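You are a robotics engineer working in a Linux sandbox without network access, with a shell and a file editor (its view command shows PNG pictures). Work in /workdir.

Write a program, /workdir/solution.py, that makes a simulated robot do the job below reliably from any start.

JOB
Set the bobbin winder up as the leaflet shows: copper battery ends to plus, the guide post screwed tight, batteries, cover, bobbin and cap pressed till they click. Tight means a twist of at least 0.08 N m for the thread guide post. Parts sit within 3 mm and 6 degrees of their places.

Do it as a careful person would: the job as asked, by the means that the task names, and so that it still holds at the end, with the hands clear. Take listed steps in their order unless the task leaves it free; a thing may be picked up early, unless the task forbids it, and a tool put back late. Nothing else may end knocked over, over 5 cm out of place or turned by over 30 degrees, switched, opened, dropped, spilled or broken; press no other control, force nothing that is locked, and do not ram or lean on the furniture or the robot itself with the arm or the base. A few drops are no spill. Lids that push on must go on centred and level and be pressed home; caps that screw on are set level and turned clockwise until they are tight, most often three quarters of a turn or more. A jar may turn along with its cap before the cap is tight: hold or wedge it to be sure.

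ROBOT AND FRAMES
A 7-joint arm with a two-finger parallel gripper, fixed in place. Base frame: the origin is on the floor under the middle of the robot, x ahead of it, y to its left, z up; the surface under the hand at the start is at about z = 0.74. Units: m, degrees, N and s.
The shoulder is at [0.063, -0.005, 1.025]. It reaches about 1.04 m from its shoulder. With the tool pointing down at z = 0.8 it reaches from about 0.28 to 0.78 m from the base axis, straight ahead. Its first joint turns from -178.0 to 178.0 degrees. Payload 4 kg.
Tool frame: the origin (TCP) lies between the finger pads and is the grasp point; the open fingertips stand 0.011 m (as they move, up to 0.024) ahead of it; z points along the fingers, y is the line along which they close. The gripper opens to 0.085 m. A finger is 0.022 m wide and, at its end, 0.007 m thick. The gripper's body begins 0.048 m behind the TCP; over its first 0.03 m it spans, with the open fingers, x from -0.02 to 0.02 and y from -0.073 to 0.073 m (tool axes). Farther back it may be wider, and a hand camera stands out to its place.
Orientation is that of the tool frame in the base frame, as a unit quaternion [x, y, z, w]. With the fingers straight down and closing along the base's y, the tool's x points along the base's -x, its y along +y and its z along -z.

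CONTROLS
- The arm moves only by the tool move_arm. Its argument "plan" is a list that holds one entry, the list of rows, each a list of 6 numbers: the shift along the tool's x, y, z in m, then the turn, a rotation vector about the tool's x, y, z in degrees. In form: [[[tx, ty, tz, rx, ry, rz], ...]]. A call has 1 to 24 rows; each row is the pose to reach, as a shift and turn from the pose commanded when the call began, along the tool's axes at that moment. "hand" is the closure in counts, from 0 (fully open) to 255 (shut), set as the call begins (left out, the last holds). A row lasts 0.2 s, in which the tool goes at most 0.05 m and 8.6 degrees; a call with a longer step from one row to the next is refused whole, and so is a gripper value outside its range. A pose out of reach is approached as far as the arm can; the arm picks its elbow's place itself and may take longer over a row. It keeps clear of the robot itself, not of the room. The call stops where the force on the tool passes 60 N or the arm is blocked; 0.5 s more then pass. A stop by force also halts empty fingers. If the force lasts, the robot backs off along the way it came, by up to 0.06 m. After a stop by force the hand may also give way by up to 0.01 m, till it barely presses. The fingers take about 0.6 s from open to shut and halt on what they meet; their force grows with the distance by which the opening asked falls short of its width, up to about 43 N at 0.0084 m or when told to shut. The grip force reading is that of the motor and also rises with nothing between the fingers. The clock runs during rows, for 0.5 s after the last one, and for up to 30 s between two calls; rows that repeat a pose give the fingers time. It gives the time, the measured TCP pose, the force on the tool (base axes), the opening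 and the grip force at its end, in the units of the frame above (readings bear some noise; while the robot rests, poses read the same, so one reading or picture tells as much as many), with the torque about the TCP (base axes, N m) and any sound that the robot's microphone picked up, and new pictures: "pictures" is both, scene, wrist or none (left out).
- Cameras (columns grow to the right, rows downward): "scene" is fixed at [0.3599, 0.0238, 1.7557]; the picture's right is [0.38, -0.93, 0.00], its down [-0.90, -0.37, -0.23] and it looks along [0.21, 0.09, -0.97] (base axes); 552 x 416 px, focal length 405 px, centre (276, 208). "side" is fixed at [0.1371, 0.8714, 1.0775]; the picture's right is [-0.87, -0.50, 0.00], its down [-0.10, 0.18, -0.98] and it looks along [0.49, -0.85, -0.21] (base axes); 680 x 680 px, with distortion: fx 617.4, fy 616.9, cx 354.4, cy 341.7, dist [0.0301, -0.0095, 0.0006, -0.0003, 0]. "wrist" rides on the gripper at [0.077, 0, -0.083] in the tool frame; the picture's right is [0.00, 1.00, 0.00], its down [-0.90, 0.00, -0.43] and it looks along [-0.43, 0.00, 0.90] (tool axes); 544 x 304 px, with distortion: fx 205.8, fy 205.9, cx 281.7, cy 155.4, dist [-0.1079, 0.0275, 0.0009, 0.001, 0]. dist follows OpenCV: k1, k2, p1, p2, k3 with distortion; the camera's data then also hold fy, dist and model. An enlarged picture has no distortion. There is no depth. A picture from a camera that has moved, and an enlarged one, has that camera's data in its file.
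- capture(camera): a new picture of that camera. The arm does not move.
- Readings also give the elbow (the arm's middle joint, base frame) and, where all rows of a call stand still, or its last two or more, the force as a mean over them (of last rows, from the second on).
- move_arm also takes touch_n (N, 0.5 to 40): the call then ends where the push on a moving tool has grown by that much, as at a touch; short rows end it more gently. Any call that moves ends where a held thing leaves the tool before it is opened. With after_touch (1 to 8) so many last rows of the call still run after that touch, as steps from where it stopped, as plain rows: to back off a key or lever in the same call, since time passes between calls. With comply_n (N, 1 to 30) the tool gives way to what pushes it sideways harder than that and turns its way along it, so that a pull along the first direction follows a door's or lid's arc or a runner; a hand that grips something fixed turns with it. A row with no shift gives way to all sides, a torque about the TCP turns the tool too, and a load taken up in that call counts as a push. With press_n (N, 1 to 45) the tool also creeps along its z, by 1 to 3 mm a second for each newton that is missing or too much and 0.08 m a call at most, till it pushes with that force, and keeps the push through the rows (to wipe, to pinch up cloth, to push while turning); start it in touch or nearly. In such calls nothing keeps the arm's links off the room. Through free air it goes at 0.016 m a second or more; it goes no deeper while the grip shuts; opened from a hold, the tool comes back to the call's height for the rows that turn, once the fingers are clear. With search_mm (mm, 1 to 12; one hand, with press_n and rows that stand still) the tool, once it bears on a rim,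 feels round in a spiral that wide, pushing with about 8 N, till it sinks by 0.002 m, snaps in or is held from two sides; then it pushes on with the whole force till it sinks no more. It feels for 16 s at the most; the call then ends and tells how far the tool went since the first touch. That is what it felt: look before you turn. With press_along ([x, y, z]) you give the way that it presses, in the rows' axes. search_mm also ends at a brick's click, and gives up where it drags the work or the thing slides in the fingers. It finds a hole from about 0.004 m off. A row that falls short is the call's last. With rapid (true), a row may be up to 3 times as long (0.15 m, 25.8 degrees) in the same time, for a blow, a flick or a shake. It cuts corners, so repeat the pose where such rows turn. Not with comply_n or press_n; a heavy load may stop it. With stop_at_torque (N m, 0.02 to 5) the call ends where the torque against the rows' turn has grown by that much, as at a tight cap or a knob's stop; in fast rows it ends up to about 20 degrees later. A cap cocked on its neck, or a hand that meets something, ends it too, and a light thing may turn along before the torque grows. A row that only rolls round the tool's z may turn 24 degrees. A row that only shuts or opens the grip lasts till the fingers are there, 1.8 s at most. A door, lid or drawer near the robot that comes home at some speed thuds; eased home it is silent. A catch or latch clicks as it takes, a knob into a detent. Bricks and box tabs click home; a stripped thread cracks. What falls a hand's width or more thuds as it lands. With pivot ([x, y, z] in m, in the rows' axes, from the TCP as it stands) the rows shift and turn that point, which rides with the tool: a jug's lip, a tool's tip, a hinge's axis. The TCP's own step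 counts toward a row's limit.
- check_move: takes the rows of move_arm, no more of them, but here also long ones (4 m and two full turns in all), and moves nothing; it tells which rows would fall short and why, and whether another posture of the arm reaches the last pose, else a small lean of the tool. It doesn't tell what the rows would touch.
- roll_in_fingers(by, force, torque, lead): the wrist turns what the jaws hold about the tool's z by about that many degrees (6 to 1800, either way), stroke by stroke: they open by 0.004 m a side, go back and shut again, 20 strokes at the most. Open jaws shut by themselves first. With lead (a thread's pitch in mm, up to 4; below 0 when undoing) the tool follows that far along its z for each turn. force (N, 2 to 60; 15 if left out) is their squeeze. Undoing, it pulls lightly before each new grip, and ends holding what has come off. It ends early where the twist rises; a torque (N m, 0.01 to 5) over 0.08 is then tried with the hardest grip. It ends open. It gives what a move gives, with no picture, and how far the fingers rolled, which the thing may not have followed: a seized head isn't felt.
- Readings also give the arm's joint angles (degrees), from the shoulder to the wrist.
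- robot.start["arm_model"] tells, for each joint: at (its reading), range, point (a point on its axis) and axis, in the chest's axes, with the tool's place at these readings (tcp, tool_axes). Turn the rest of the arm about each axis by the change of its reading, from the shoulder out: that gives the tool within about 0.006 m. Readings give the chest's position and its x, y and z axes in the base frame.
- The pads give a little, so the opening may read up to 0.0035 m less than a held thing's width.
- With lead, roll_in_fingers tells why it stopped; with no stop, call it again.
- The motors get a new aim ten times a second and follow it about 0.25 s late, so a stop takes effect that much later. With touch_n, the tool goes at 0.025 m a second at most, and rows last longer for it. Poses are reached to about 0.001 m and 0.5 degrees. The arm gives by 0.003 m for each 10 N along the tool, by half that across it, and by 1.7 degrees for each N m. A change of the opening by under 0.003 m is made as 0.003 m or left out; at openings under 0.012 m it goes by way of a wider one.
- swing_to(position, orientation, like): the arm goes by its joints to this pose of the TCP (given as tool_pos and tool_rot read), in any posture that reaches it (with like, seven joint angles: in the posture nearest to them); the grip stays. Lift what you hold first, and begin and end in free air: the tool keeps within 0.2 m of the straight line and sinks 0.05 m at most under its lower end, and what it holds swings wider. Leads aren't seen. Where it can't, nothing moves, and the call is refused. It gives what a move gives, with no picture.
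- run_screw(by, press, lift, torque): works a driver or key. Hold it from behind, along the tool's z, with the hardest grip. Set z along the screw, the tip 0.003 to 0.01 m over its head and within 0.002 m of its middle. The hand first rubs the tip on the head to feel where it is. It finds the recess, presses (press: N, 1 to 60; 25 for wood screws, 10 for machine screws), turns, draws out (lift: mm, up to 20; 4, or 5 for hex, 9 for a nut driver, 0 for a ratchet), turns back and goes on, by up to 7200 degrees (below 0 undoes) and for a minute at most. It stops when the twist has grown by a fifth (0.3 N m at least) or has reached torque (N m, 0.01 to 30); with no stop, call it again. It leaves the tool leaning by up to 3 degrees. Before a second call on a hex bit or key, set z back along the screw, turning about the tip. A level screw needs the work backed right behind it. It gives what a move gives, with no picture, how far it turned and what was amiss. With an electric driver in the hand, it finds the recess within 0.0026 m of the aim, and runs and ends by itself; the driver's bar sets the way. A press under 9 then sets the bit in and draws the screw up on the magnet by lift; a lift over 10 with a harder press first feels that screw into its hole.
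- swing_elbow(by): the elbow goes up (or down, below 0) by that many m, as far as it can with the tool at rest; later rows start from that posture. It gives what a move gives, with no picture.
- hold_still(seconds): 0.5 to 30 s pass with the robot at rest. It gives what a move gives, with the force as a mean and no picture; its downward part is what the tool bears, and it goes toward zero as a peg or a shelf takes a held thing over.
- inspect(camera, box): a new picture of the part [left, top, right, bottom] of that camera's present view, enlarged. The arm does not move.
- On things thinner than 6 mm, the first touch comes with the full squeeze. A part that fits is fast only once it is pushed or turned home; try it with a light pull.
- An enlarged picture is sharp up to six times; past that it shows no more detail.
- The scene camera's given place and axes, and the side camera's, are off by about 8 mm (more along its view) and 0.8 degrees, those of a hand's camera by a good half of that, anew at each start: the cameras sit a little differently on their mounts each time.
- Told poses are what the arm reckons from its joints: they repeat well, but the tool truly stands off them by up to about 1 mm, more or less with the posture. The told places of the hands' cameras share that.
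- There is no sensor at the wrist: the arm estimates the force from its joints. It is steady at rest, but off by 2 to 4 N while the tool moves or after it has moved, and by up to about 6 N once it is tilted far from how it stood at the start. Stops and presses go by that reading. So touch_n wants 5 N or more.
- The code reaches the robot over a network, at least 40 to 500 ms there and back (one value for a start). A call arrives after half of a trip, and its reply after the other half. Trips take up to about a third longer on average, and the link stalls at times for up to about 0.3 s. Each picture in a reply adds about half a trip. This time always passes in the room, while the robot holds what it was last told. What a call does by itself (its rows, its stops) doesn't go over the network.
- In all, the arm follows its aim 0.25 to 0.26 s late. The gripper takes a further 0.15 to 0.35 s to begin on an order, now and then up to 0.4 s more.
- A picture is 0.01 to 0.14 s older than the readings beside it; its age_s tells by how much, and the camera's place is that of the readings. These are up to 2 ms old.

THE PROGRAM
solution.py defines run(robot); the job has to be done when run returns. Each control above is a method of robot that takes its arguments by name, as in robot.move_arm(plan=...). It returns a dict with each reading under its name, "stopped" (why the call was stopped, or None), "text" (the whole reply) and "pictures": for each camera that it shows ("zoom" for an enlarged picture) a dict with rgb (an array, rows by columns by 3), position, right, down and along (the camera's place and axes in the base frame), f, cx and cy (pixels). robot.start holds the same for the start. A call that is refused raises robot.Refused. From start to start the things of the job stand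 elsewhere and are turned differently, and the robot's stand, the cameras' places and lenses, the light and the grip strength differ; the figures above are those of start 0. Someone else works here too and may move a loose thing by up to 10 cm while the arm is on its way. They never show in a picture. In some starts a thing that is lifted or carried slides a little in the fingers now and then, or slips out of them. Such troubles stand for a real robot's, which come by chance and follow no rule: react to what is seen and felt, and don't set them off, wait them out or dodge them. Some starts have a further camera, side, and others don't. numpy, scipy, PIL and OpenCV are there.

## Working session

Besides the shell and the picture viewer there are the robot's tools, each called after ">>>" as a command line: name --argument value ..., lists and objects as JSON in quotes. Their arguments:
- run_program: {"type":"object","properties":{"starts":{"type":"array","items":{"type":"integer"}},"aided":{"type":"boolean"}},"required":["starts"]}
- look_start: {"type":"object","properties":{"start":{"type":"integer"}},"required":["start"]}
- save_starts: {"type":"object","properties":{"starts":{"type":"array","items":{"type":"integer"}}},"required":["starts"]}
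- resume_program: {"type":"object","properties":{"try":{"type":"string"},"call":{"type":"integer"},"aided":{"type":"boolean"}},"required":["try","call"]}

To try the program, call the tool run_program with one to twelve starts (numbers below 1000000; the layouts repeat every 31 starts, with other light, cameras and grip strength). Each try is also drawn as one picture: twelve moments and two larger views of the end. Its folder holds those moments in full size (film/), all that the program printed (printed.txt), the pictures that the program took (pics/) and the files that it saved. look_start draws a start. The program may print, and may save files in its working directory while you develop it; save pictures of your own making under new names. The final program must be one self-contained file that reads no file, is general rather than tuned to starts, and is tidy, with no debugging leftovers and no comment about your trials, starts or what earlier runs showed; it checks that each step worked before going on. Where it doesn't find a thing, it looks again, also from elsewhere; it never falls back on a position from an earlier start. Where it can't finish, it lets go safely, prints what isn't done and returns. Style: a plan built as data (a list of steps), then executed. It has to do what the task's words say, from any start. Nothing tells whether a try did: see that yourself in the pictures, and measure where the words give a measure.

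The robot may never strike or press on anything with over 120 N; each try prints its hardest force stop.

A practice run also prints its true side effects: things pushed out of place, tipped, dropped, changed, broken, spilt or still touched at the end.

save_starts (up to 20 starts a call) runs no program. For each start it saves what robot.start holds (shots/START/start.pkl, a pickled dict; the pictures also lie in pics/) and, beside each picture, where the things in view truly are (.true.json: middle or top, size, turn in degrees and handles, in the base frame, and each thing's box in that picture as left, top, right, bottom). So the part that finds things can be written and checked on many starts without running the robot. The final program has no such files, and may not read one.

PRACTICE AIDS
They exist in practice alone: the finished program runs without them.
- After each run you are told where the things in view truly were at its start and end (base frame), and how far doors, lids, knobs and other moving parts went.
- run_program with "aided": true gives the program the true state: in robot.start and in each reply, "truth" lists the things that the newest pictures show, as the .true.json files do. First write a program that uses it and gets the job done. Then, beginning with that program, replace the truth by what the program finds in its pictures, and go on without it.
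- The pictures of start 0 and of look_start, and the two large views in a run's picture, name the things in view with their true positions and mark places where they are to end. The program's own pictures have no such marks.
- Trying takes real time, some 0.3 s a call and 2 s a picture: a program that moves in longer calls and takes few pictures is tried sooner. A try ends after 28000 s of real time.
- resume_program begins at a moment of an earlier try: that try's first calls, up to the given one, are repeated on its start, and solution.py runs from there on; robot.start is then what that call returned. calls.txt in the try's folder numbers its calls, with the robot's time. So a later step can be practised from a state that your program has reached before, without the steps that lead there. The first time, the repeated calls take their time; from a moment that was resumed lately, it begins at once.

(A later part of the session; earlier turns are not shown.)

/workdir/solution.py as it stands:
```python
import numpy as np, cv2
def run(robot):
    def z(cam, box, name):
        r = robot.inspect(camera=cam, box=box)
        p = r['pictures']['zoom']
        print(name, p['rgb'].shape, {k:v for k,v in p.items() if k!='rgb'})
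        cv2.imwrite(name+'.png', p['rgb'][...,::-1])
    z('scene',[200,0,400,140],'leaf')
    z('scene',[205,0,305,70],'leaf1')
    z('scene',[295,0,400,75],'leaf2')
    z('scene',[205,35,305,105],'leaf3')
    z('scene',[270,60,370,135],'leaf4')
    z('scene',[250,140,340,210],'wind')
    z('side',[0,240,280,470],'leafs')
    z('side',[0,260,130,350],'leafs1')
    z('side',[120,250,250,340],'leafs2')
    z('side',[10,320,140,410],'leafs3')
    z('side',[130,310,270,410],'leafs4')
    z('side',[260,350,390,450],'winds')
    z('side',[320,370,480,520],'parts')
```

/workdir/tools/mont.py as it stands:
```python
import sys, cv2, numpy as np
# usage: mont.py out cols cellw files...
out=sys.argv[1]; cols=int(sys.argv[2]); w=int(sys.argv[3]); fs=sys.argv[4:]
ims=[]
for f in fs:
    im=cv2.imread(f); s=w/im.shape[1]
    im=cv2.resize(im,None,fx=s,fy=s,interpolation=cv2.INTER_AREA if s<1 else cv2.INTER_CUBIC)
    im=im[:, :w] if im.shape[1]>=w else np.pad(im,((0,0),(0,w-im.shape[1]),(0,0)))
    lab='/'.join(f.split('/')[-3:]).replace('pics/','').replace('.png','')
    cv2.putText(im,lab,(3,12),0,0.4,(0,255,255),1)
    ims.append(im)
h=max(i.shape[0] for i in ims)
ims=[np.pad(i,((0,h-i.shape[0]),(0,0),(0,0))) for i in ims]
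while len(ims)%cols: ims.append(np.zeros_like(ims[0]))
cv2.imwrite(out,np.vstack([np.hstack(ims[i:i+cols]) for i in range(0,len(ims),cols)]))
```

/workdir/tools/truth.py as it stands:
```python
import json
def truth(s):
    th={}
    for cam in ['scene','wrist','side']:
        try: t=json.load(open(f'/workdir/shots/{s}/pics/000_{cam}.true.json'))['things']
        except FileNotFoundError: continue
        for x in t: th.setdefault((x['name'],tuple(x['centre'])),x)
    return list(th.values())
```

```bash
cd /workdir; python3 - <<'E'
import sys; sys.path.insert(0,'tools')
from truth import truth
import numpy as np, pickle
from scipy.spatial.transform import Rotation as Ro
np.set_printoptions(precision=4,suppress=True,linewidth=200)
print([ (s,x) for s in range(31) for x in truth(s) if 'size' not in x][:3])
print(set((x['name'],tuple(x.get('size',()))) for s in range(31) for x in truth(s)))
print([(s,x['yaw'],x['tilt']) for s in range(31) for x in truth(s) if x['name']=='battery'][::2])
for s in range(31):
    st=pickle.load(open(f'shots/{s}/start.pkl','rb'))
    w=st['pictures']['wrist']; R=Ro.from_quat(st['tool_rot']).as_matrix()
    sc=st['pictures']['scene']
    print(s, R.T@(w['position']-st['tool_pos']), R.T@w['along'], w['f'], w['rgb'].shape[:2], '|', sc['position'], sc['f'], sc['rgb'].shape[:2], 'dist' in sc, 'side' in st['pictures'], np.round(st['joint angles']).astype(int))
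E
python3 tools/mont.py v/a.png 3 544 $(for i in 1 3 7 8 17 18 23 26 29; do echo shots/$i/pics/000_wrist.png; done)
```

```text
[(15, {'name': 'teal t-shirt', 'centre': [0.747, -0.221, 0.768], 'corners': [[0.656, -0.143, 0.753], [0.731, -0.331, 0.751], [0.864, -0.269, 0.747], [0.752, -0.121, 0.778]], 'top_z': 0.813, 'own_corners': [[0.684, -0.203, 0.742], [0.713, -0.29, 0.742], [0.743, -0.317, 0.741], [0.703, -0.138, 0.741]], 'lies_open': 0.2, 'neck': [0.847, -0.242, 0.742], 'box': [454, 105, 552, 191]}), (20, {'name': 'teal t-shirt', 'centre': [0.747, -0.221, 0.768], 'corners': [[0.656, -0.143, 0.753], [0.731, -0.332, 0.751], [0.864, -0.269, 0.747], [0.752, -0.121, 0.778]], 'top_z': 0.813, 'own_corners': [[0.684, -0.203, 0.742], [0.713, -0.29, 0.742], [0.743, -0.317, 0.741], [0.703, -0.139, 0.741]], 'lies_open': 0.2, 'neck': [0.847, -0.242, 0.742], 'box': [271, 13, 320, 88]})]
{('bobbin winder', (0.19, 0.1, 0.084)), ('teal t-shirt', ()), ('bobbin winder board', (0.54, 0.24, 0.012)), ('bobbin winder leaflet', (0.42, 0.193, 0.265)), ('thread guide post', (0.022, 0.022, 0.032)), ('spool cap', (0.03, 0.029, 0.016)), ('battery cover', (0.068, 0.055, 0.024)), ('empty bobbin', (0.021, 0.02, 0.012)), ('battery', (0.05, 0.014, 0.015)), ('winding spool', (0.032, 0.03, 0.042))}
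[(0, -90.0, 9), (1, -90.0, 9), (2, -93.0, 9), (3, -90.0, 9), (4, -90.0, 9), (5, -90.0, 9), (6, -90.0, 9), (7, -88.0, 9), (8, -90.0, 9), (9, -92.0, 9), (10, -91.0, 9), (11, -87.0, 9), (12, -95.0, 9), (13, -86.0, 9), (14, -90.0, 9), (15, -90.0, 9), (16, -93.0, 9), (17, -2.0, 9), (18, -91.0, 9), (19, -93.0, 9), (20, -90.0, 9), (21, -89.0, 9), (22, -90.0, 9), (23, -89.0, 9), (24, -89.0, 9), (25, -90.0, 9), (26, -87.0, 9), (27, -92.0, 9), (28, -86.0, 9), (29, -90.0, 9), (30, -90.0, 9)]
0 [ 0.0773 -0.0001 -0.0839] [-0.431  -0.0001  0.9024] 205.8 (304, 544) | [0.3599 0.0238 1.7557] 404.9 (416, 552) False True [ 28  25 -15  82   7  74 136]
1 [ 0.0767  0.0004 -0.0838] [-0.4303 -0.0009  0.9027] 205.8 (304, 544) | [0.3158 0.2947 1.7686] 485.4 (416, 552) False True [ 65   5   0  91   0  84 115]
2 [ 0.0774 -0.0004 -0.0837] [-0.4313  0.0017  0.9022] 205.8 (304, 544) | [0.2442 0.3453 1.747 ] 521.3 (416, 552) False True [ 70  17  -1  79   0  84 109]
3 [ 0.0771 -0.0006 -0.0839] [-0.4311  0.0001  0.9023] 205.8 (304, 544) | [0.5321 0.0459 1.7529] 481.2 (416, 552) False True [  2  15 -29  82   7  85 149]
4 [ 0.0765  0.0005 -0.0838] [-0.4312 -0.0004  0.9023] 205.8 (304, 544) | [0.1311 0.0597 2.0233] 571.5 (416, 552) False True [ 40  18  -5  82   2  80 135]
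5 [ 0.0771  0.0003 -0.0837] [-0.4302  0.0013  0.9028] 205.8 (304, 544) | [0.5134 0.3382 1.7652] 462.9 (416, 552) False True [-23  14 -59  88  12  84 144]
6 [ 0.0747 -0.0004 -0.08  ] [-0.4313 -0.0019  0.9023] 205.8 (304, 544) | [0.6749 0.4169 2.1024] 564.2 (416, 552) False True [-22  26 -51  90  21  73 148]
7 [ 0.0774 -0.0005 -0.0839] [-0.4313 -0.0013  0.9022] 205.8 (304, 544) | [0.199  0.0778 1.7347] 519.0 (416, 552) False True [  -2   12   17   84   -4   85 -161]
8 [ 0.0773 -0.0002 -0.0838] [-0.431  -0.0012  0.9023] 205.8 (304, 544) | [0.2815 0.2006 1.7356] 478.7 (416, 552) False True [   8   14   31   89   -7   79 -157]
9 [ 0.0774  0.0002 -0.0837] [-0.4302  0.0007  0.9028] 205.8 (304, 544) | [0.2974 0.2921 1.7476] 484.4 (416, 552) False True [122 -42  80  96  41  92 136]
10 [ 0.0771  0.     -0.0838] [-0.4303 -0.0005  0.9028] 205.8 (304, 544) | [0.3804 0.3702 1.7469] 440.3 (416, 552) False True [124 -43  78  85  43 101 141]
11 [ 0.0771  0.     -0.0837] [-0.4304 -0.0009  0.9027] 205.8 (304, 544) | [ 0.2241 -0.1578  2.0244] 571.5 (416, 552) False True [ 15  29 -26  78  12  76 139]
12 [ 0.0773 -0.0005 -0.0842] [-0.4298 -0.0002  0.9029] 205.8 (304, 544) | [0.448  0.2978 1.7503] 490.5 (416, 552) False True [121 -38  80  90  37  95 141]
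13 [ 0.0765 -0.0004 -0.0837] [-0.4292 -0.0003  0.9031] 205.8 (304, 544) | [ 0.6663 -0.1151  1.6979] 488.3 (416, 552) False True [-35  24 -64  88  21  82 151]
14 [ 0.0774 -0.0002 -0.0839] [-0.4311  0.0003  0.9023] 205.8 (304, 544) | [ 0.2918 -0.0013  1.6772] 446.8 (416, 552) False True [ 24  14 -14  80   3  87 143]
15 [ 0.0774 -0.0006 -0.0839] [-0.431   0.0012  0.9024] 205.8 (304, 544) | [0.2432 0.1416 1.7776] 503.9 (416, 552) False True [   2   29   40   79  -18   79 -142]
16 [ 0.0776  0.0003 -0.0839] [-0.4297  0.0004  0.9029] 205.8 (304, 544) | [0.6396 0.1266 1.7841] 480.0 (416, 552) False True [  -4    9   30   86   -4   86 -147]
17 [ 0.0773 -0.0006 -0.084 ] [-0.4317  0.0017  0.902 ] 205.8 (304, 544) | [0.1068 0.2244 1.7323] 542.1 (416, 552) False True [  5  30 -33  79  16  75 142]
18 [ 0.0761  0.0003 -0.0841] [-0.4279  0.0013  0.9039] 205.8 (304, 544) | [0.7791 0.1928 1.7191] 425.5 (416, 552) False True [-41  45 -80  80  44  90 146]
19 [ 0.0768  0.0005 -0.0838] [-0.4299 -0.0006  0.9029] 205.8 (304, 544) | [0.3074 0.3188 1.8096] 571.5 (416, 552) False True [  -9   14   30   82   -7   86 -141]
20 [ 0.0774 -0.0006 -0.0841] [-0.4303 -0.0003  0.9027] 205.8 (304, 544) | [0.2827 0.4074 1.7768] 470.7 (416, 552) False True [-42  48 -86  84  48  91 139]
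21 [ 0.0766 -0.0004 -0.0837] [-0.4296  0.0009  0.9031] 205.8 (304, 544) | [0.453  0.1868 1.7588] 571.5 (416, 552) False True [ 16  27 -24  72  11  83 141]
22 [ 0.0775  0.0001 -0.0837] [-0.4301 -0.0009  0.9029] 205.8 (304, 544) | [0.3361 0.2743 1.7572] 559.4 (416, 552) False True [ -12   27   34   76  -15   82 -135]
23 [ 0.077  -0.0003 -0.0837] [-0.4288 -0.0011  0.9034] 205.8 (304, 544) | [ 0.4775 -0.056   1.6865] 569.0 (416, 552) False True [119 -42  80  86  42  99 146]
24 [ 0.0769  0.0002 -0.0839] [-0.4309 -0.0007  0.9025] 205.8 (304, 544) | [ 0.3253 -0.0069  1.7449] 470.5 (416, 552) False True [ 31  15 -12  95   3  70 136]
25 [ 0.0765  0.0002 -0.084 ] [-0.4303  0.0004  0.9027] 205.8 (304, 544) | [0.4035 0.0795 1.7531] 571.5 (416, 552) False True [-35  23 -64  87  21  83 150]
26 [ 0.0771 -0.0004 -0.0838] [-0.4293  0.0002  0.9032] 205.8 (304, 544) | [0.6789 0.1687 1.7987] 560.6 (416, 552) False True [-21  24 -58  92  21  76 140]
27 [ 0.0765  0.0005 -0.0839] [-0.4316  0.0018  0.902 ] 205.8 (304, 544) | [0.6343 0.273  1.7534] 400.0 (416, 552) False True [-10  34 -48  80  25  77 141]
28 [ 0.0772 -0.0002 -0.0837] [-0.4307 -0.001   0.9025] 205.8 (304, 544) | [0.3228 0.3958 1.7027] 520.2 (416, 552) False True [ 42  14  -7  97   2  69 130]
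29 [ 0.0764  0.0003 -0.0837] [-0.4307 -0.0006  0.9025] 205.8 (304, 544) | [0.1905 0.4169 2.0745] 571.5 (416, 552) False True [   7   18   43   85  -12   82 -144]
30 [ 0.0764 -0.0003 -0.0837] [-0.4299  0.      0.9029] 205.8 (304, 544) | [0.2423 0.5543 2.0423] 571.5 (416, 552) False True [129 -40  86  81  41  99 144]
```

View /workdir/v/a.png

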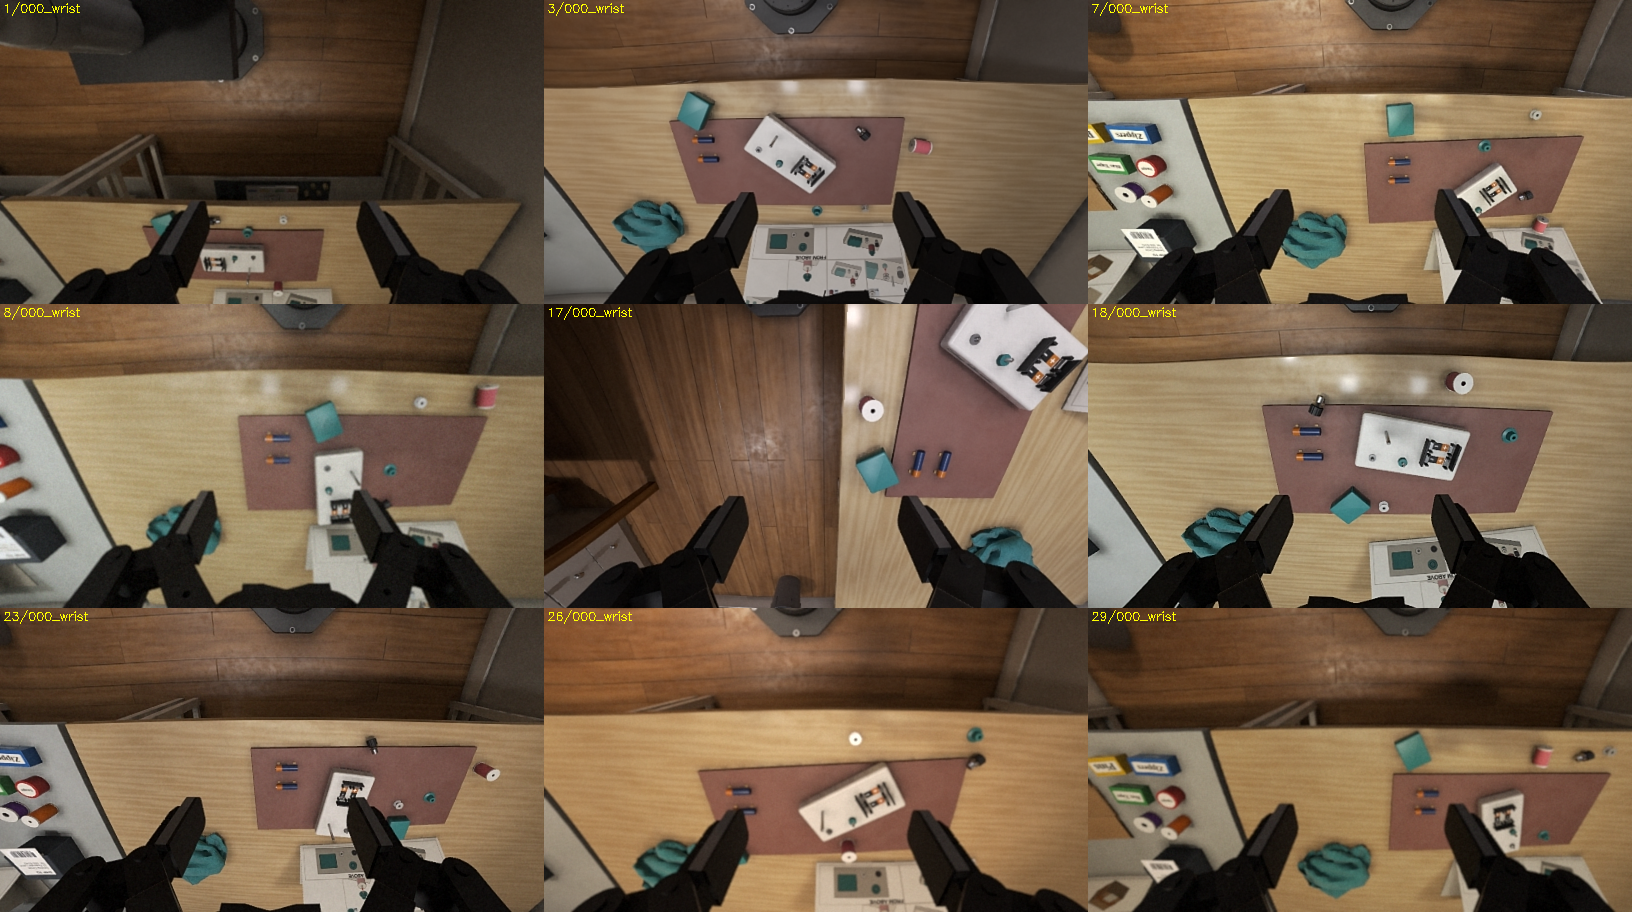

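```bash
cd /workdir; mkdir -p exp; cat > exp/base.py <<'E'
import numpy as np, cv2, pickle
from scipy.spatial.transform import Rotation as Ro
np.set_printoptions(precision=4,suppress=True,linewidth=200)
Z=np.array([0,0,1.])
def rot(v): return Ro.from_rotvec(np.radians(v)).as_matrix()
def rotz(a): return rot([0,0,a])
DOWN=np.diag([-1.,1,-1])
def down(yaw,tilt=0): return rotz(yaw)@DOWN@rot([0,tilt,0])
CAMP=np.array([0.077,0,-0.0838]); CAMA=np.array([-0.4305,0,0.9026])
class Arm:
    def __init__(s,robot):
        s.r=robot; s.take(robot.start); s.log=[]; s.cp=s.p.copy(); s.cR=s.R.copy()
    def take(s,r):
        s.last=r
        if 'tool_pos' in r:
            s.p=np.array(r['tool_pos']); s.R=Ro.from_quat(r['tool_rot']).as_matrix(); s.q=np.array(r['joint angles']); s.w=r['width']; s.F=np.array(r['force'])
        return r
    def show(s,tag=''):
        r=s.last
        print(tag,'t',r['clock'],'p',s.p*1000,'dR',Ro.from_matrix(s.cR.T@s.R).as_rotvec(degrees=True).round(2),'F',r['force'],'T',r['wrist_torque'],'w',r['width'],'g',r['grasp_force'],'stop',r['stopped'],'|',[l for l in r['text'].split('\n') if l.split(':')[0] not in ('clock','tool_pos','tool_rot','force','wrist_torque','width','grasp_force','joint angles','elbow','chest position','chest axes')])
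    def go(s,p,R=None,step=0.04,turn=8,hold=0,**k):
        R=s.cR if R is None else R
        p=np.array(p,float)
        d=p-s.cp; w=Ro.from_matrix(s.cR.T@R).as_rotvec(degrees=True)
        n=max(1,int(np.ceil(max(np.linalg.norm(d)/step,np.linalg.norm(w)/turn))))
        p0,R0=s.cp.copy(),s.cR.copy()
        P=[(p0+d*i/n,R0@rot(w*i/n)) for i in range(1,n+1)]; P+=[P[-1]]*hold
        for i in range(0,len(P),24):
            rows=[[*map(float,s.cR.T@(a-s.cp)),*map(float,Ro.from_matrix(s.cR.T@b).as_rotvec(degrees=True))] for a,b in P[i:i+24]]
            r=s.take(s.r.move_arm(plan=[rows],**k))
            s.cp,s.cR=P[i:i+24][-1]
            if r['stopped']:
                s.cp,s.cR=s.p.copy(),s.R.copy(); break
        return r
    def sync(s): s.cp,s.cR=s.p.copy(),s.R.copy()
    def hand(s,c,n=5):
        return s.take(s.r.move_arm(plan=[[[0]*6]*n],hand=int(c)))
    def aim(s,target,yaw,tilt,dist,up=0):
        R=down(yaw,tilt); a=R@rot([0,up,0])@CAMA
        s.go(np.array(target)-a*dist-R@CAMP,R,hold=1)
    def zoom(s,target,size,tag):
        C=s.R@np.array([[0,-0.9026,-0.4305],[1,0,0],[0,-0.4305,0.9026]]); c=s.p+s.R@CAMP
        x=C.T@(np.array(target)-c); u=x[:2]/x[2]; r2=u@u; u=u*(1-0.1079*r2+0.0275*r2*r2)*205.8+[281.7,155.4]
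        h=max(size/x[2]*205.8/2,25.4); w=h*544/304
        u=np.clip(u,[w,h],[544-w,304-h])
        r=s.r.inspect(camera='wrist',box=[float(u[0]-w),float(u[1]-h),float(u[0]+w),float(u[1]+h)])
        return s.keep(r['pictures']['zoom'],tag)
    def keep(s,p,tag):
        p=dict(p); p.update(tag=tag,tp=s.p.copy(),tR=s.R.copy(),q=s.q.copy(),w=s.w); s.log.append(p); return p
    def save(s): pickle.dump(s.log,open('log.pkl','wb'))
E
cat > exp/e1.py <<'E'
def run(robot):
    a=Arm(robot)
    W=np.array([0.651,0.1,0.779])
    T={'cell':[0.651,0.147,0.785],'spindle':[0.673,0.085,0.79],'stud':[0.675,0.025,0.785],'pin':[0.628,0.04,0.805]}
    a.go([0.55,0.15,0.98],down(0),hold=1); a.show()
    for yaw,tilt,dist in [(0,0,0.24),(-60,0,0.24),(-120,15,0.24),(-180,20,0.24),(-90,-20,0.24),(0,-25,0.24),(60,0,0.24),(0,25,0.26)]:
        a.aim(W,yaw,tilt,dist,up=5); a.show(f'{yaw} {tilt} {a.cp*1000} {a.q}')
        a.zoom(W,0.17,'W')
        for k in T: a.zoom(T[k],0.075 if k in('cell','pin') else 0.04,k)
    r=robot.capture(camera='wrist'); print(r['text']); 
    a.save()
E
cat exp/base.py exp/e1.py > solution.py
```

```text
(no output)
```

>>> run_program --starts '[0]' --aided true

```text
start 0: the program ran to its end; ended at 30 s after 50 calls; force stops 0; side effects: none; picture: runs/004_start0/film.png
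truly, at the start (base frame, m): bobbin winder middle [0.651, 0.1, 0.791], turned 92.0 degrees; winding spool middle [0.483, 0.329, 0.761], turned -88.0 degrees; battery middle [0.563, -0.07, 0.756], turned -90.0 degrees; battery middle [0.613, -0.07, 0.756], turned -90.0 degrees; battery cover middle [0.479, 0.0, 0.752], turned 8.0 degrees; thread guide post middle [0.523, 0.21, 0.76], turned 43.0 degrees; empty bobbin middle [0.792, 0.28, 0.746], turned -134.0 degrees; spool cap middle [0.489, 0.146, 0.748], turned -125.0 degrees; bobbin winder board middle [0.637, 0.12, 0.746], turned -90.0 degrees
truly, at the end (base frame, m): bobbin winder middle [0.651, 0.1, 0.791], turned 92.0 degrees; winding spool middle [0.483, 0.329, 0.761], turned -88.0 degrees; battery middle [0.563, -0.07, 0.756], turned -90.0 degrees; battery middle [0.613, -0.07, 0.756], turned -90.0 degrees; battery cover middle [0.479, 0.0, 0.752], turned 8.0 degrees; thread guide post middle [0.523, 0.21, 0.76], turned 43.0 degrees; empty bobbin middle [0.792, 0.28, 0.746], turned -134.0 degrees; spool cap middle [0.489, 0.146, 0.748], turned -125.0 degrees; bobbin winder board middle [0.637, 0.12, 0.746], turned -90.0 degrees; bobbin winder leaflet middle [0.929, 0.212, 0.873], turned -93.0 degrees
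.2, 0.6] T [-0.36, 0.14, 0.04] w 0.0853 g 0.1 stop None | ["joints allow a turn about the tool's z of: [360.0, -60.0]"]
0 0 [643.9532 100.     920.0046] [  4.6  44.9 -10.6  63.4   7.8  72.4 165.4] t 3.6 p [643.8 100.  919.3] dR [0.   0.11 0.11] F [0.3, -0.3, -1.0] T [-0.18, 0.19, -0.15] w 0.0853 g 0.0 stop None | ["joints allow a turn about the tool's z of: [360.0, -30.0]"]
-60 0 [647.4766 106.1027 920.0046] [ 11.8  44.8   3.6  62.5  -2.7  72.9 111.7] t 6.9 p [647.  106.1 920.1] dR [ 0.06  0.1  -0.1 ] F [-0.1, 0.0, -0.2] T [-0.36, 0.06, 0.17] w 0.0853 g 0.1 stop None | ["joints allow a turn about the tool's z of: [320.0, -90.0]"]
-120 15 [636.156   74.2895 917.0238] [  6.7  37.5  11.   79.9 -23.7  58.1  73.3] t 10.2 p [635.9  74.3 917.1] dR [-0.01  0.14  0.19] F [0.2, -0.3, -0.7] T [-0.23, 0.12, -0.12] w 0.0853 g 0.1 stop None | ["joints allow a turn about the tool's z of: [270.0, -160.0]"]
-180 20 [609.3954 100.     913.9111] [ 35.2  31.2  33.9  99.  -24.4  36.1   9.1] t 13.4 p [609.6  99.8 914.7] dR [0.09 0.15 0.13] F [0.1, 0.2, -0.5] T [0.05, 0.04, -0.27] w 0.0853 g 0.1 stop None | ["joints allow a turn about the tool's z of: [220.0, -240.0]"]
-90 -20 [651.     154.8483 909.0908] [30.5 54.3 18.3 49.9  4.3 83.9 70.5] t 17.8 p [650.8 154.6 908.9] dR [ 0.01 -0.19  0.08] F [-0.5, -0.3, -0.2] T [-0.08, -0.22, -0.35] w 0.0853 g 0.0 stop None | ["joints allow a turn about the tool's z of: [270.0, -120.0]"]
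0 -25 [585.0223 100.     903.8155] [  8.5  25.9  -7.6 108.6  25.1  23.1 144.2] t 21.8 p [585.1 100.  904.4] dR [ 0.09 -0.18 -0.14] F [0.2, 0.1, 0.0] T [-0.13, 0.27, -0.1] w 0.0853 g 0.1 stop None | ["joints allow a turn about the tool's z of: [360.0, -70.0]"]
60 0 [647.4766  93.8973 920.0046] [ -20.3   78.4 -106.8   71.8   86.4  105.2  175.3] t 25.6 p [635.6  94.3 916.7] dR [ 2.51 -4.12 11.17] F [0.8, -0.1, 0.3] T [-0.25, 0.22, 0.01] w 0.0853 g 0.0 stop None | ['out of reach, approached as far as the arm can: row 8 (row 8: joint 7 at its end (1 is at the shoulder); short by 0.005 m and 5.0 degrees)', "joints allow a turn about the tool's z of: [360.0, 0.0]"]
0 25 [705.7741 100.     929.7102] [  3.6  73.8 -67.4   7.2  59.1 117.6 170.4] t 29.3 p [679.8  90.8 927.5] dR [-2.8  -9.81 -3.8 ] F [0.1, 0.1, -0.8] T [-0.14, 0.19, -0.15] w 0.0853 g 0.1 stop None | ['out of reach, approached as far as the arm can: row 8 (row 8: joint 6 at its end (1 is at the shoulder); short by 0.007 m and 7.0 degrees)', "joints allow a turn about the tool's z of: [340.0, 0.0]"]
taken
```

```bash
cd /workdir; R=runs/004_start0; python3 tools/mont.py v/a.png 3 600 $(for i in 01 02 03 04 05 11 12 16 17 21 22 26; do echo $R/pics/0${i}_zoom.png; done); python3 -c "
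import sys; sys.path.insert(0,'tools')
from truth import truth
for s in range(31):
    print(s,[(x['name'][14:],x['centre'],x['yaw']) for x in truth(s) if 'leaflet' in x['name'] or 'board' in x['name']])
"
```

```text
0 [('board', [0.637, 0.12, 0.746], -90.0)]
1 []
2 []
3 [('board', [0.587, 0.07, 0.746], -90.0)]
4 [('board', [0.587, 0.12, 0.746], -90.0)]
5 [('board', [0.585, 0.2, 0.746], -90.0)]
6 [('board', [0.587, 0.17, 0.746], -90.0)]
7 []
8 [('board', [0.591, 0.077, 0.746], -90.0)]
9 [('board', [0.65, 0.128, 0.746], -92.0)]
10 [('board', [0.618, 0.199, 0.746], -91.0)]
11 [('board', [0.633, 0.131, 0.746], -87.0)]
12 [('board', [0.641, 0.181, 0.746], -95.0)]
13 [('board', [0.584, 0.144, 0.746], -86.0)]
14 [('board', [0.534, 0.251, 0.746], -90.0)]
15 []
16 []
17 [('board', [0.407, 0.457, 0.746], -2.0)]
18 [('board', [0.641, 0.061, 0.746], -91.0)]
19 []
20 [('board', [0.537, 0.22, 0.746], -90.0)]
21 [('board', [0.683, 0.1, 0.746], -89.0)]
22 []
23 []
24 [('board', [0.645, 0.126, 0.746], -89.0)]
25 [('board', [0.637, 0.07, 0.746], -90.0)]
26 [('board', [0.659, 0.147, 0.746], -87.0)]
27 [('board', [0.602, 0.149, 0.746], -92.0), ('leaflet', [0.862, 0.264, 0.873], -94.0)]
28 [('board', [0.587, 0.165, 0.746], -86.0)]
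29 []
30 [('board', [0.637, 0.22, 0.746], -90.0)][ WARN:0@0.008] global loadsave.cpp:275 findDecoder imread_('runs/004_start0/pics/001_zoom.png'): can't open/read file: check file path/integrity
Traceback (most recent call last):
  File "/workdir/tools/mont.py", line 6, in <module>
    im=cv2.imread(f); s=w/im.shape[1]
                          ^^^^^^^^
AttributeError: 'NoneType' object has no attribute 'shape'
```

View /workdir/v/a.png

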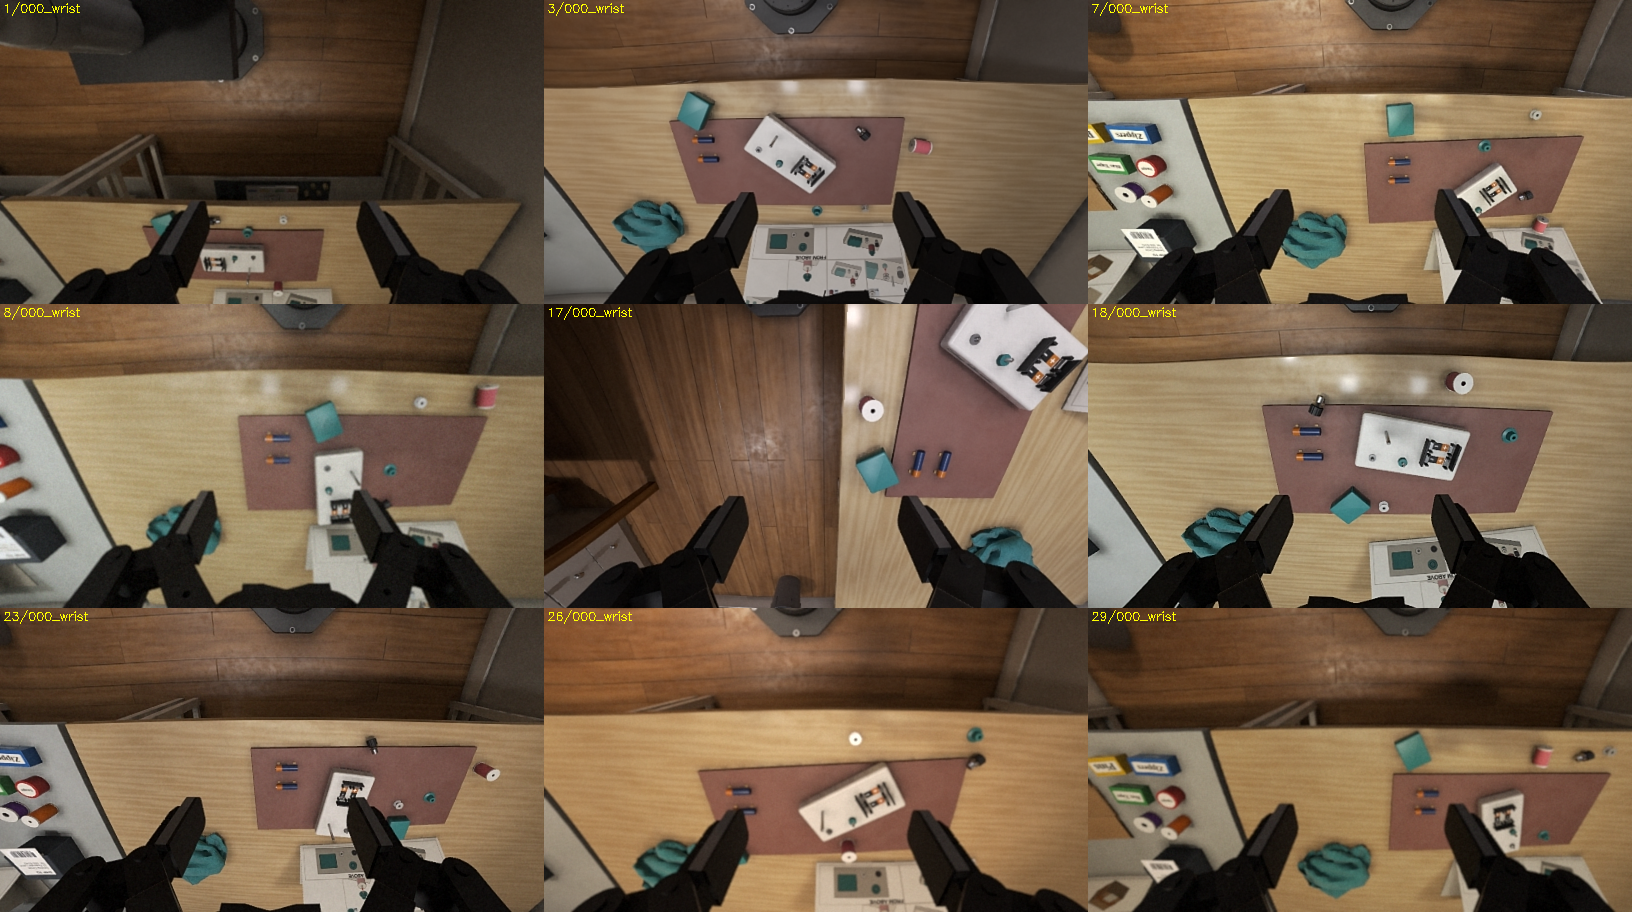

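View /workdir/runs/004_start0/film.png

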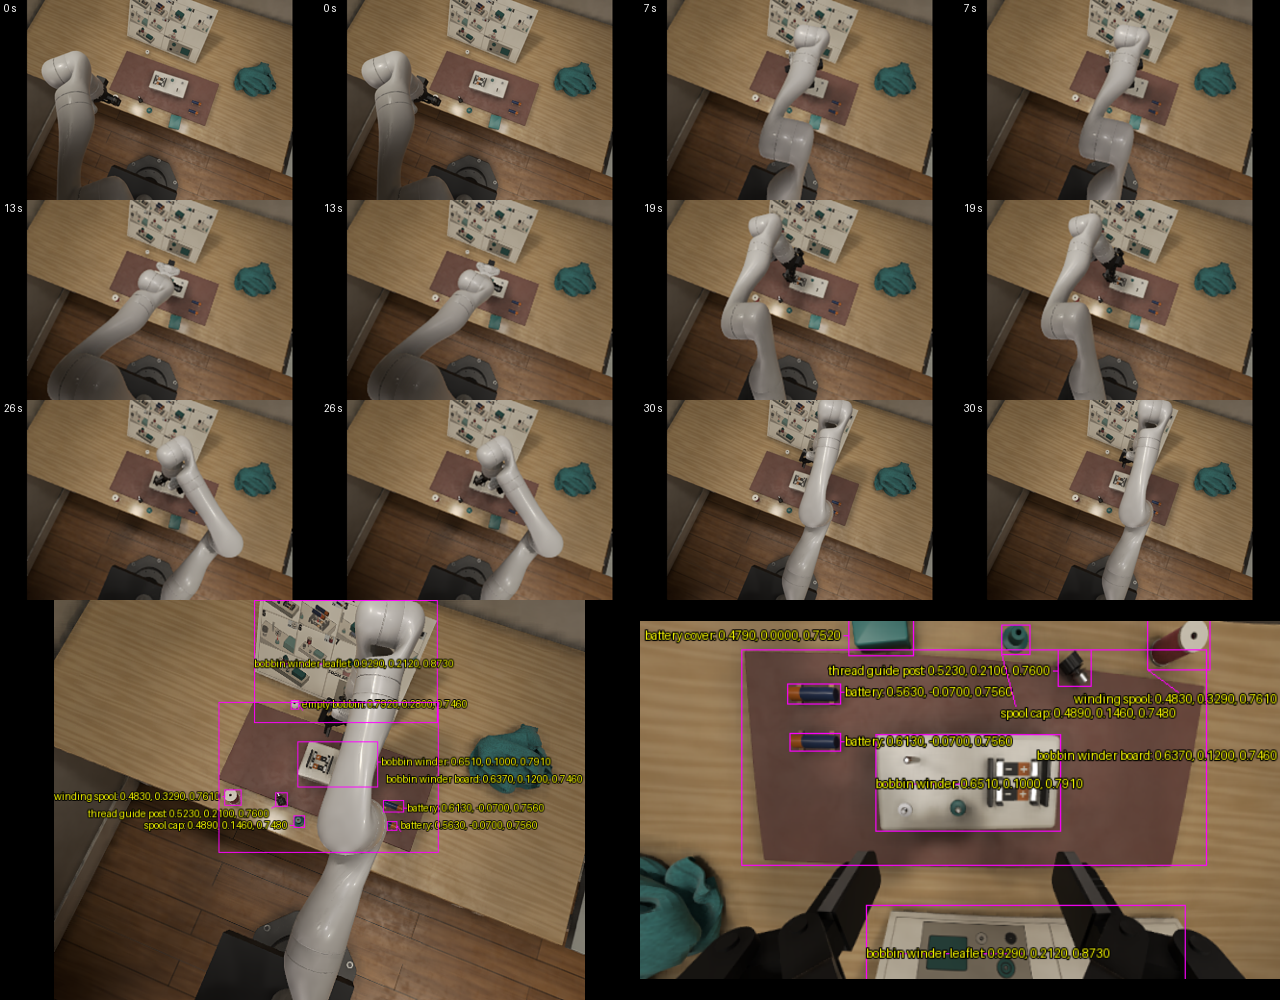

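```bash
cd /workdir; cat > tools/logm.py <<'E'
import sys,pickle,cv2,numpy as np
L=pickle.load(open(sys.argv[1],'rb')); cols=int(sys.argv[2]); sc=float(sys.argv[3])
idx=[int(i) for i in sys.argv[4:]] or range(len(L))
ims=[]
for i in idx:
    im=cv2.resize(L[i]['rgb'][...,::-1],(int(544*sc),int(304*sc)),interpolation=cv2.INTER_CUBIC if sc>1 else cv2.INTER_AREA)
    cv2.putText(im,f"{i} {L[i]['tag']}",(3,12),0,0.45,(0,255,255),1); ims.append(im)
while len(ims)%cols: ims.append(ims[0]*0)
cv2.imwrite('/workdir/v/a.png',np.vstack([np.hstack(ims[i:i+cols]) for i in range(0,len(ims),cols)]))
E
python3 tools/logm.py runs/004_start0/log.pkl 3 1 0 1 2 3 4 10 11 15 16 25 26 28; ls runs/004_start0/pics | head
```

```text
000_scene.json
000_scene.png
000_side.json
000_side.png
000_wrist.json
000_wrist.png
003_zoom.json
003_zoom.png
004_zoom.json
004_zoom.png
```

View /workdir/v/a.png

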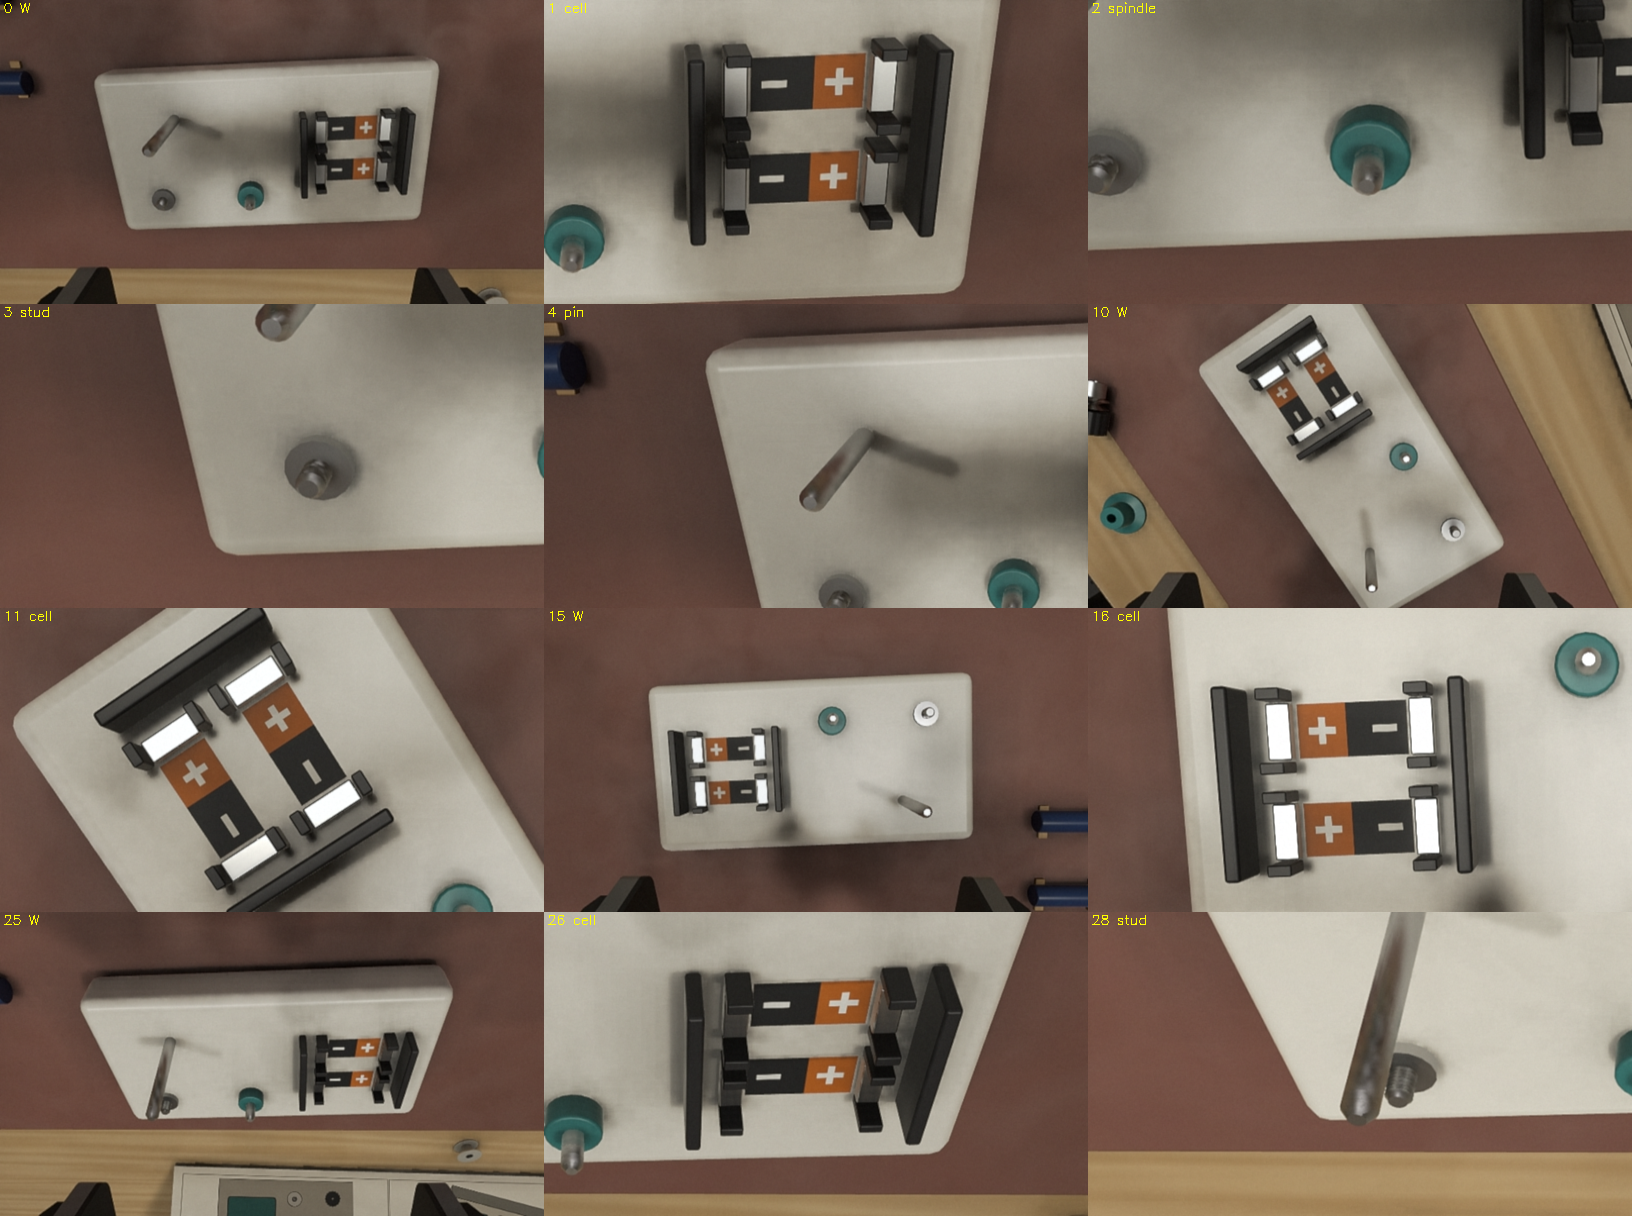

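```bash
cd /workdir; cat > exp/e2.py <<'E'
def run(robot):
    a=Arm(robot)
    T={'spool':([0.483,0.329,0.761],0.06),'post':([0.523,0.21,0.76],0.045),'cap':([0.489,0.146,0.748],0.04),'cover':([0.479,0,0.752],0.10),'bat':([0.563,-0.07,0.756],0.06),'bob':([0.792,0.28,0.746],0.035)}
    W=np.array([0.651,0.1,0.779])
    for k,(c,sz) in T.items():
        views=[(0,-30,0.18),(-70,20,0.18),(-140,-30,0.18),(-40,0,0.18)] if k!='bob' else [(0,-30,0.18),(-30,-35,0.18),(20,-15,0.19)]
        if k=='bob': a.go([0.6,0.2,0.95],down(0))
        for yaw,tilt,dist in views:
            a.aim(c,yaw,tilt,dist,up=0); a.show(f'{k} {yaw} {tilt} {a.q}')
            a.zoom(c,sz,k)
    a.go([0.6,0.15,0.95],down(0))
    T={'cell':[0.651,0.147,0.785],'spindle':[0.673,0.085,0.79],'stud':[0.675,0.025,0.785],'pin':[0.628,0.04,0.805]}
    for yaw,tilt,dist in [(0,0,0.24),(0,-40,0.24),(-45,-40,0.24),(-90,-40,0.24),(-90,0,0.24),(-170,0,0.24),(-130,20,0.24),(-60,10,0.24)]:
        a.aim(W,yaw,tilt,dist,up=5); a.show(f'{yaw} {tilt} {a.cp*1000} {a.q}')
        a.zoom(W,0.17,'W')
        for k in T: a.zoom(T[k],0.075 if k in('cell','pin') else 0.04,k)
    a.go([0.55,0.45,0.86],down(0))
    for h in (0,50,100,150,200,230,255):
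        a.hand(h); a.show(f'hand {h}')
        a.keep(robot.capture(camera='wrist')['pictures']['wrist'],f'h{h}')
        a.zoom(a.p,0.07,f'h{h}')
    a.save()
E
cat exp/base.py exp/e2.py > solution.py
```

```text
(no output)
```

>>> run_program --starts '[0]' --aided true

```text
start 0: the program ran to its end; ended at 121 s after 118 calls; force stops 0; side effects: none; picture: runs/005_start0/film.png
truly, at the start (base frame, m): bobbin winder middle [0.651, 0.1, 0.791], turned 92.0 degrees; winding spool middle [0.483, 0.329, 0.761], turned -88.0 degrees; battery middle [0.563, -0.07, 0.756], turned -90.0 degrees; battery middle [0.613, -0.07, 0.756], turned -90.0 degrees; battery cover middle [0.479, 0.0, 0.752], turned 8.0 degrees; thread guide post middle [0.523, 0.21, 0.76], turned 43.0 degrees; empty bobbin middle [0.792, 0.28, 0.746], turned -134.0 degrees; spool cap middle [0.489, 0.146, 0.748], turned -125.0 degrees; bobbin winder board middle [0.637, 0.12, 0.746], turned -90.0 degrees
truly, at the end (base frame, m): bobbin winder middle [0.651, 0.1, 0.791], turned 92.0 degrees; winding spool middle [0.483, 0.329, 0.761], turned -88.0 degrees; battery middle [0.563, -0.07, 0.756], turned -90.0 degrees; battery middle [0.613, -0.07, 0.756], turned -90.0 degrees; battery cover middle [0.479, 0.0, 0.752], turned 8.0 degrees; thread guide post middle [0.523, 0.21, 0.76], turned 43.0 degrees; empty bobbin middle [0.792, 0.28, 0.746], turned -134.0 degrees; spool cap middle [0.489, 0.146, 0.748], turned -125.0 degrees; bobbin winder board middle [0.637, 0.12, 0.746], turned -90.0 degrees; bobbin winder leaflet middle [0.929, 0.212, 0.873], turned -93.0 degrees
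.7] T [-0.04, 0.08, 0.04] w 0.0853 g 0.0 stop None | ["joints allow a turn about the tool's z of: [270.0, -130.0]"]
-170 0 [657.9398 101.2237 920.0046] [ -9.2  54.1 -47.6  58.3  37.2  80.9 -20.6] t 94.8 p [657.9 101.2 919.8] dR [ 0.12 -0.1   0.13] F [0.4, -0.2, 0.2] T [-0.21, 0.08, -0.14] w 0.0853 g 0.0 stop None | ["joints allow a turn about the tool's z of: [190.0, -210.0]"]
-130 20 [624.2571  68.129  913.9111] [-35.9  50.9 -65.8  88.2  42.7  53.1  15.4] t 97.7 p [624.3  67.7 914.5] dR [-0.35  0.05  0.09] F [-0.5, -0.3, -1.1] T [-0.09, -0.1, 0.02] w 0.0853 g 0.0 stop None | ["joints allow a turn about the tool's z of: [260.0, -180.0]"]
-60 10 [659.7727  84.8052 919.0861] [-17.9  66.  -74.   51.8  51.4  92.9  88.3] t 101.2 p [659.4  85.4 919.1] dR [ 0.15  0.12 -0.01] F [0.3, -0.5, -1.0] T [-0.05, 0.13, 0.0] w 0.0853 g 0.2 stop None | ["joints allow a turn about the tool's z of: [290.0, -90.0]"]
hand 0 t 106.3 p [550.1 449.7 859.9] dR [0.23 0.11 0.11] F [-0.6, 0.7, -0.8] T [-0.42, -0.07, -0.25] w 0.0853 g 0.0 stop None | ['mean force: [-0.61, 0.89, -0.74]', "joints allow a turn about the tool's z of: [300.0, -60.0]"]
hand 50 t 108.7 p [550.1 449.7 859.8] dR [0.23 0.11 0.11] F [-0.5, 0.8, -0.8] T [-0.44, -0.04, -0.25] w 0.0685 g 0.1 stop None | ['mean force: [-0.57, 0.86, -0.83]', "joints allow a turn about the tool's z of: [300.0, -60.0]"]
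hand 100 t 111.1 p [550.1 449.7 859.8] dR [0.23 0.11 0.11] F [-0.4, 0.8, -0.8] T [-0.43, -0.03, -0.25] w 0.0524 g 0.0 stop None | ['mean force: [-0.55, 0.88, -0.79]', "joints allow a turn about the tool's z of: [300.0, -60.0]"]
hand 150 t 113.4 p [550.1 449.7 859.8] dR [0.23 0.11 0.11] F [-0.6, 1.0, -0.8] T [-0.45, -0.05, -0.25] w 0.0351 g 0.1 stop None | ['mean force: [-0.57, 0.87, -0.78]', "joints allow a turn about the tool's z of: [300.0, -60.0]"]
hand 200 t 115.8 p [550.1 449.7 859.8] dR [0.23 0.11 0.11] F [-0.5, 0.8, -0.8] T [-0.43, -0.03, -0.25] w 0.0183 g 0.1 stop None | ['mean force: [-0.57, 0.87, -0.81]', "joints allow a turn about the tool's z of: [300.0, -60.0]"]
hand 230 t 118.0 p [550.1 449.7 859.8] dR [0.23 0.11 0.11] F [-0.6, 0.7, -0.8] T [-0.42, -0.06, -0.26] w 0.0088 g 0.0 stop None | ['mean force: [-0.57, 0.85, -0.83]', "joints allow a turn about the tool's z of: [300.0, -60.0]"]
hand 255 t 120.3 p [550.1 449.7 859.8] dR [0.23 0.11 0.11] F [-0.6, 0.9, -0.9] T [-0.44, -0.05, -0.25] w 0.0 g 34.8 stop None | ['mean force: [-0.56, 0.85, -0.84]', "joints allow a turn about the tool's z of: [300.0, -60.0]"]
```

```bash
cd /workdir; R=$(ls -d runs/*|tail -1); echo $R; grep -E "^hand" $R/printed.txt | cut -c1-130; grep -c reach $R/printed.txt; python3 tools/logm.py $R/log.pkl 4 0.85 $(seq 0 22)
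```

```text
runs/005_start0
hand 0 t 106.3 p [550.1 449.7 859.9] dR [0.23 0.11 0.11] F [-0.6, 0.7, -0.8] T [-0.42, -0.07, -0.25] w 0.0853 g 0.0 stop None | ['
hand 50 t 108.7 p [550.1 449.7 859.8] dR [0.23 0.11 0.11] F [-0.5, 0.8, -0.8] T [-0.44, -0.04, -0.25] w 0.0685 g 0.1 stop None | [
hand 100 t 111.1 p [550.1 449.7 859.8] dR [0.23 0.11 0.11] F [-0.4, 0.8, -0.8] T [-0.43, -0.03, -0.25] w 0.0524 g 0.0 stop None | 
hand 150 t 113.4 p [550.1 449.7 859.8] dR [0.23 0.11 0.11] F [-0.6, 1.0, -0.8] T [-0.45, -0.05, -0.25] w 0.0351 g 0.1 stop None | 
hand 200 t 115.8 p [550.1 449.7 859.8] dR [0.23 0.11 0.11] F [-0.5, 0.8, -0.8] T [-0.43, -0.03, -0.25] w 0.0183 g 0.1 stop None | 
hand 230 t 118.0 p [550.1 449.7 859.8] dR [0.23 0.11 0.11] F [-0.6, 0.7, -0.8] T [-0.42, -0.06, -0.26] w 0.0088 g 0.0 stop None | 
hand 255 t 120.3 p [550.1 449.7 859.8] dR [0.23 0.11 0.11] F [-0.6, 0.9, -0.9] T [-0.44, -0.05, -0.25] w 0.0 g 34.8 stop None | ['
0
```

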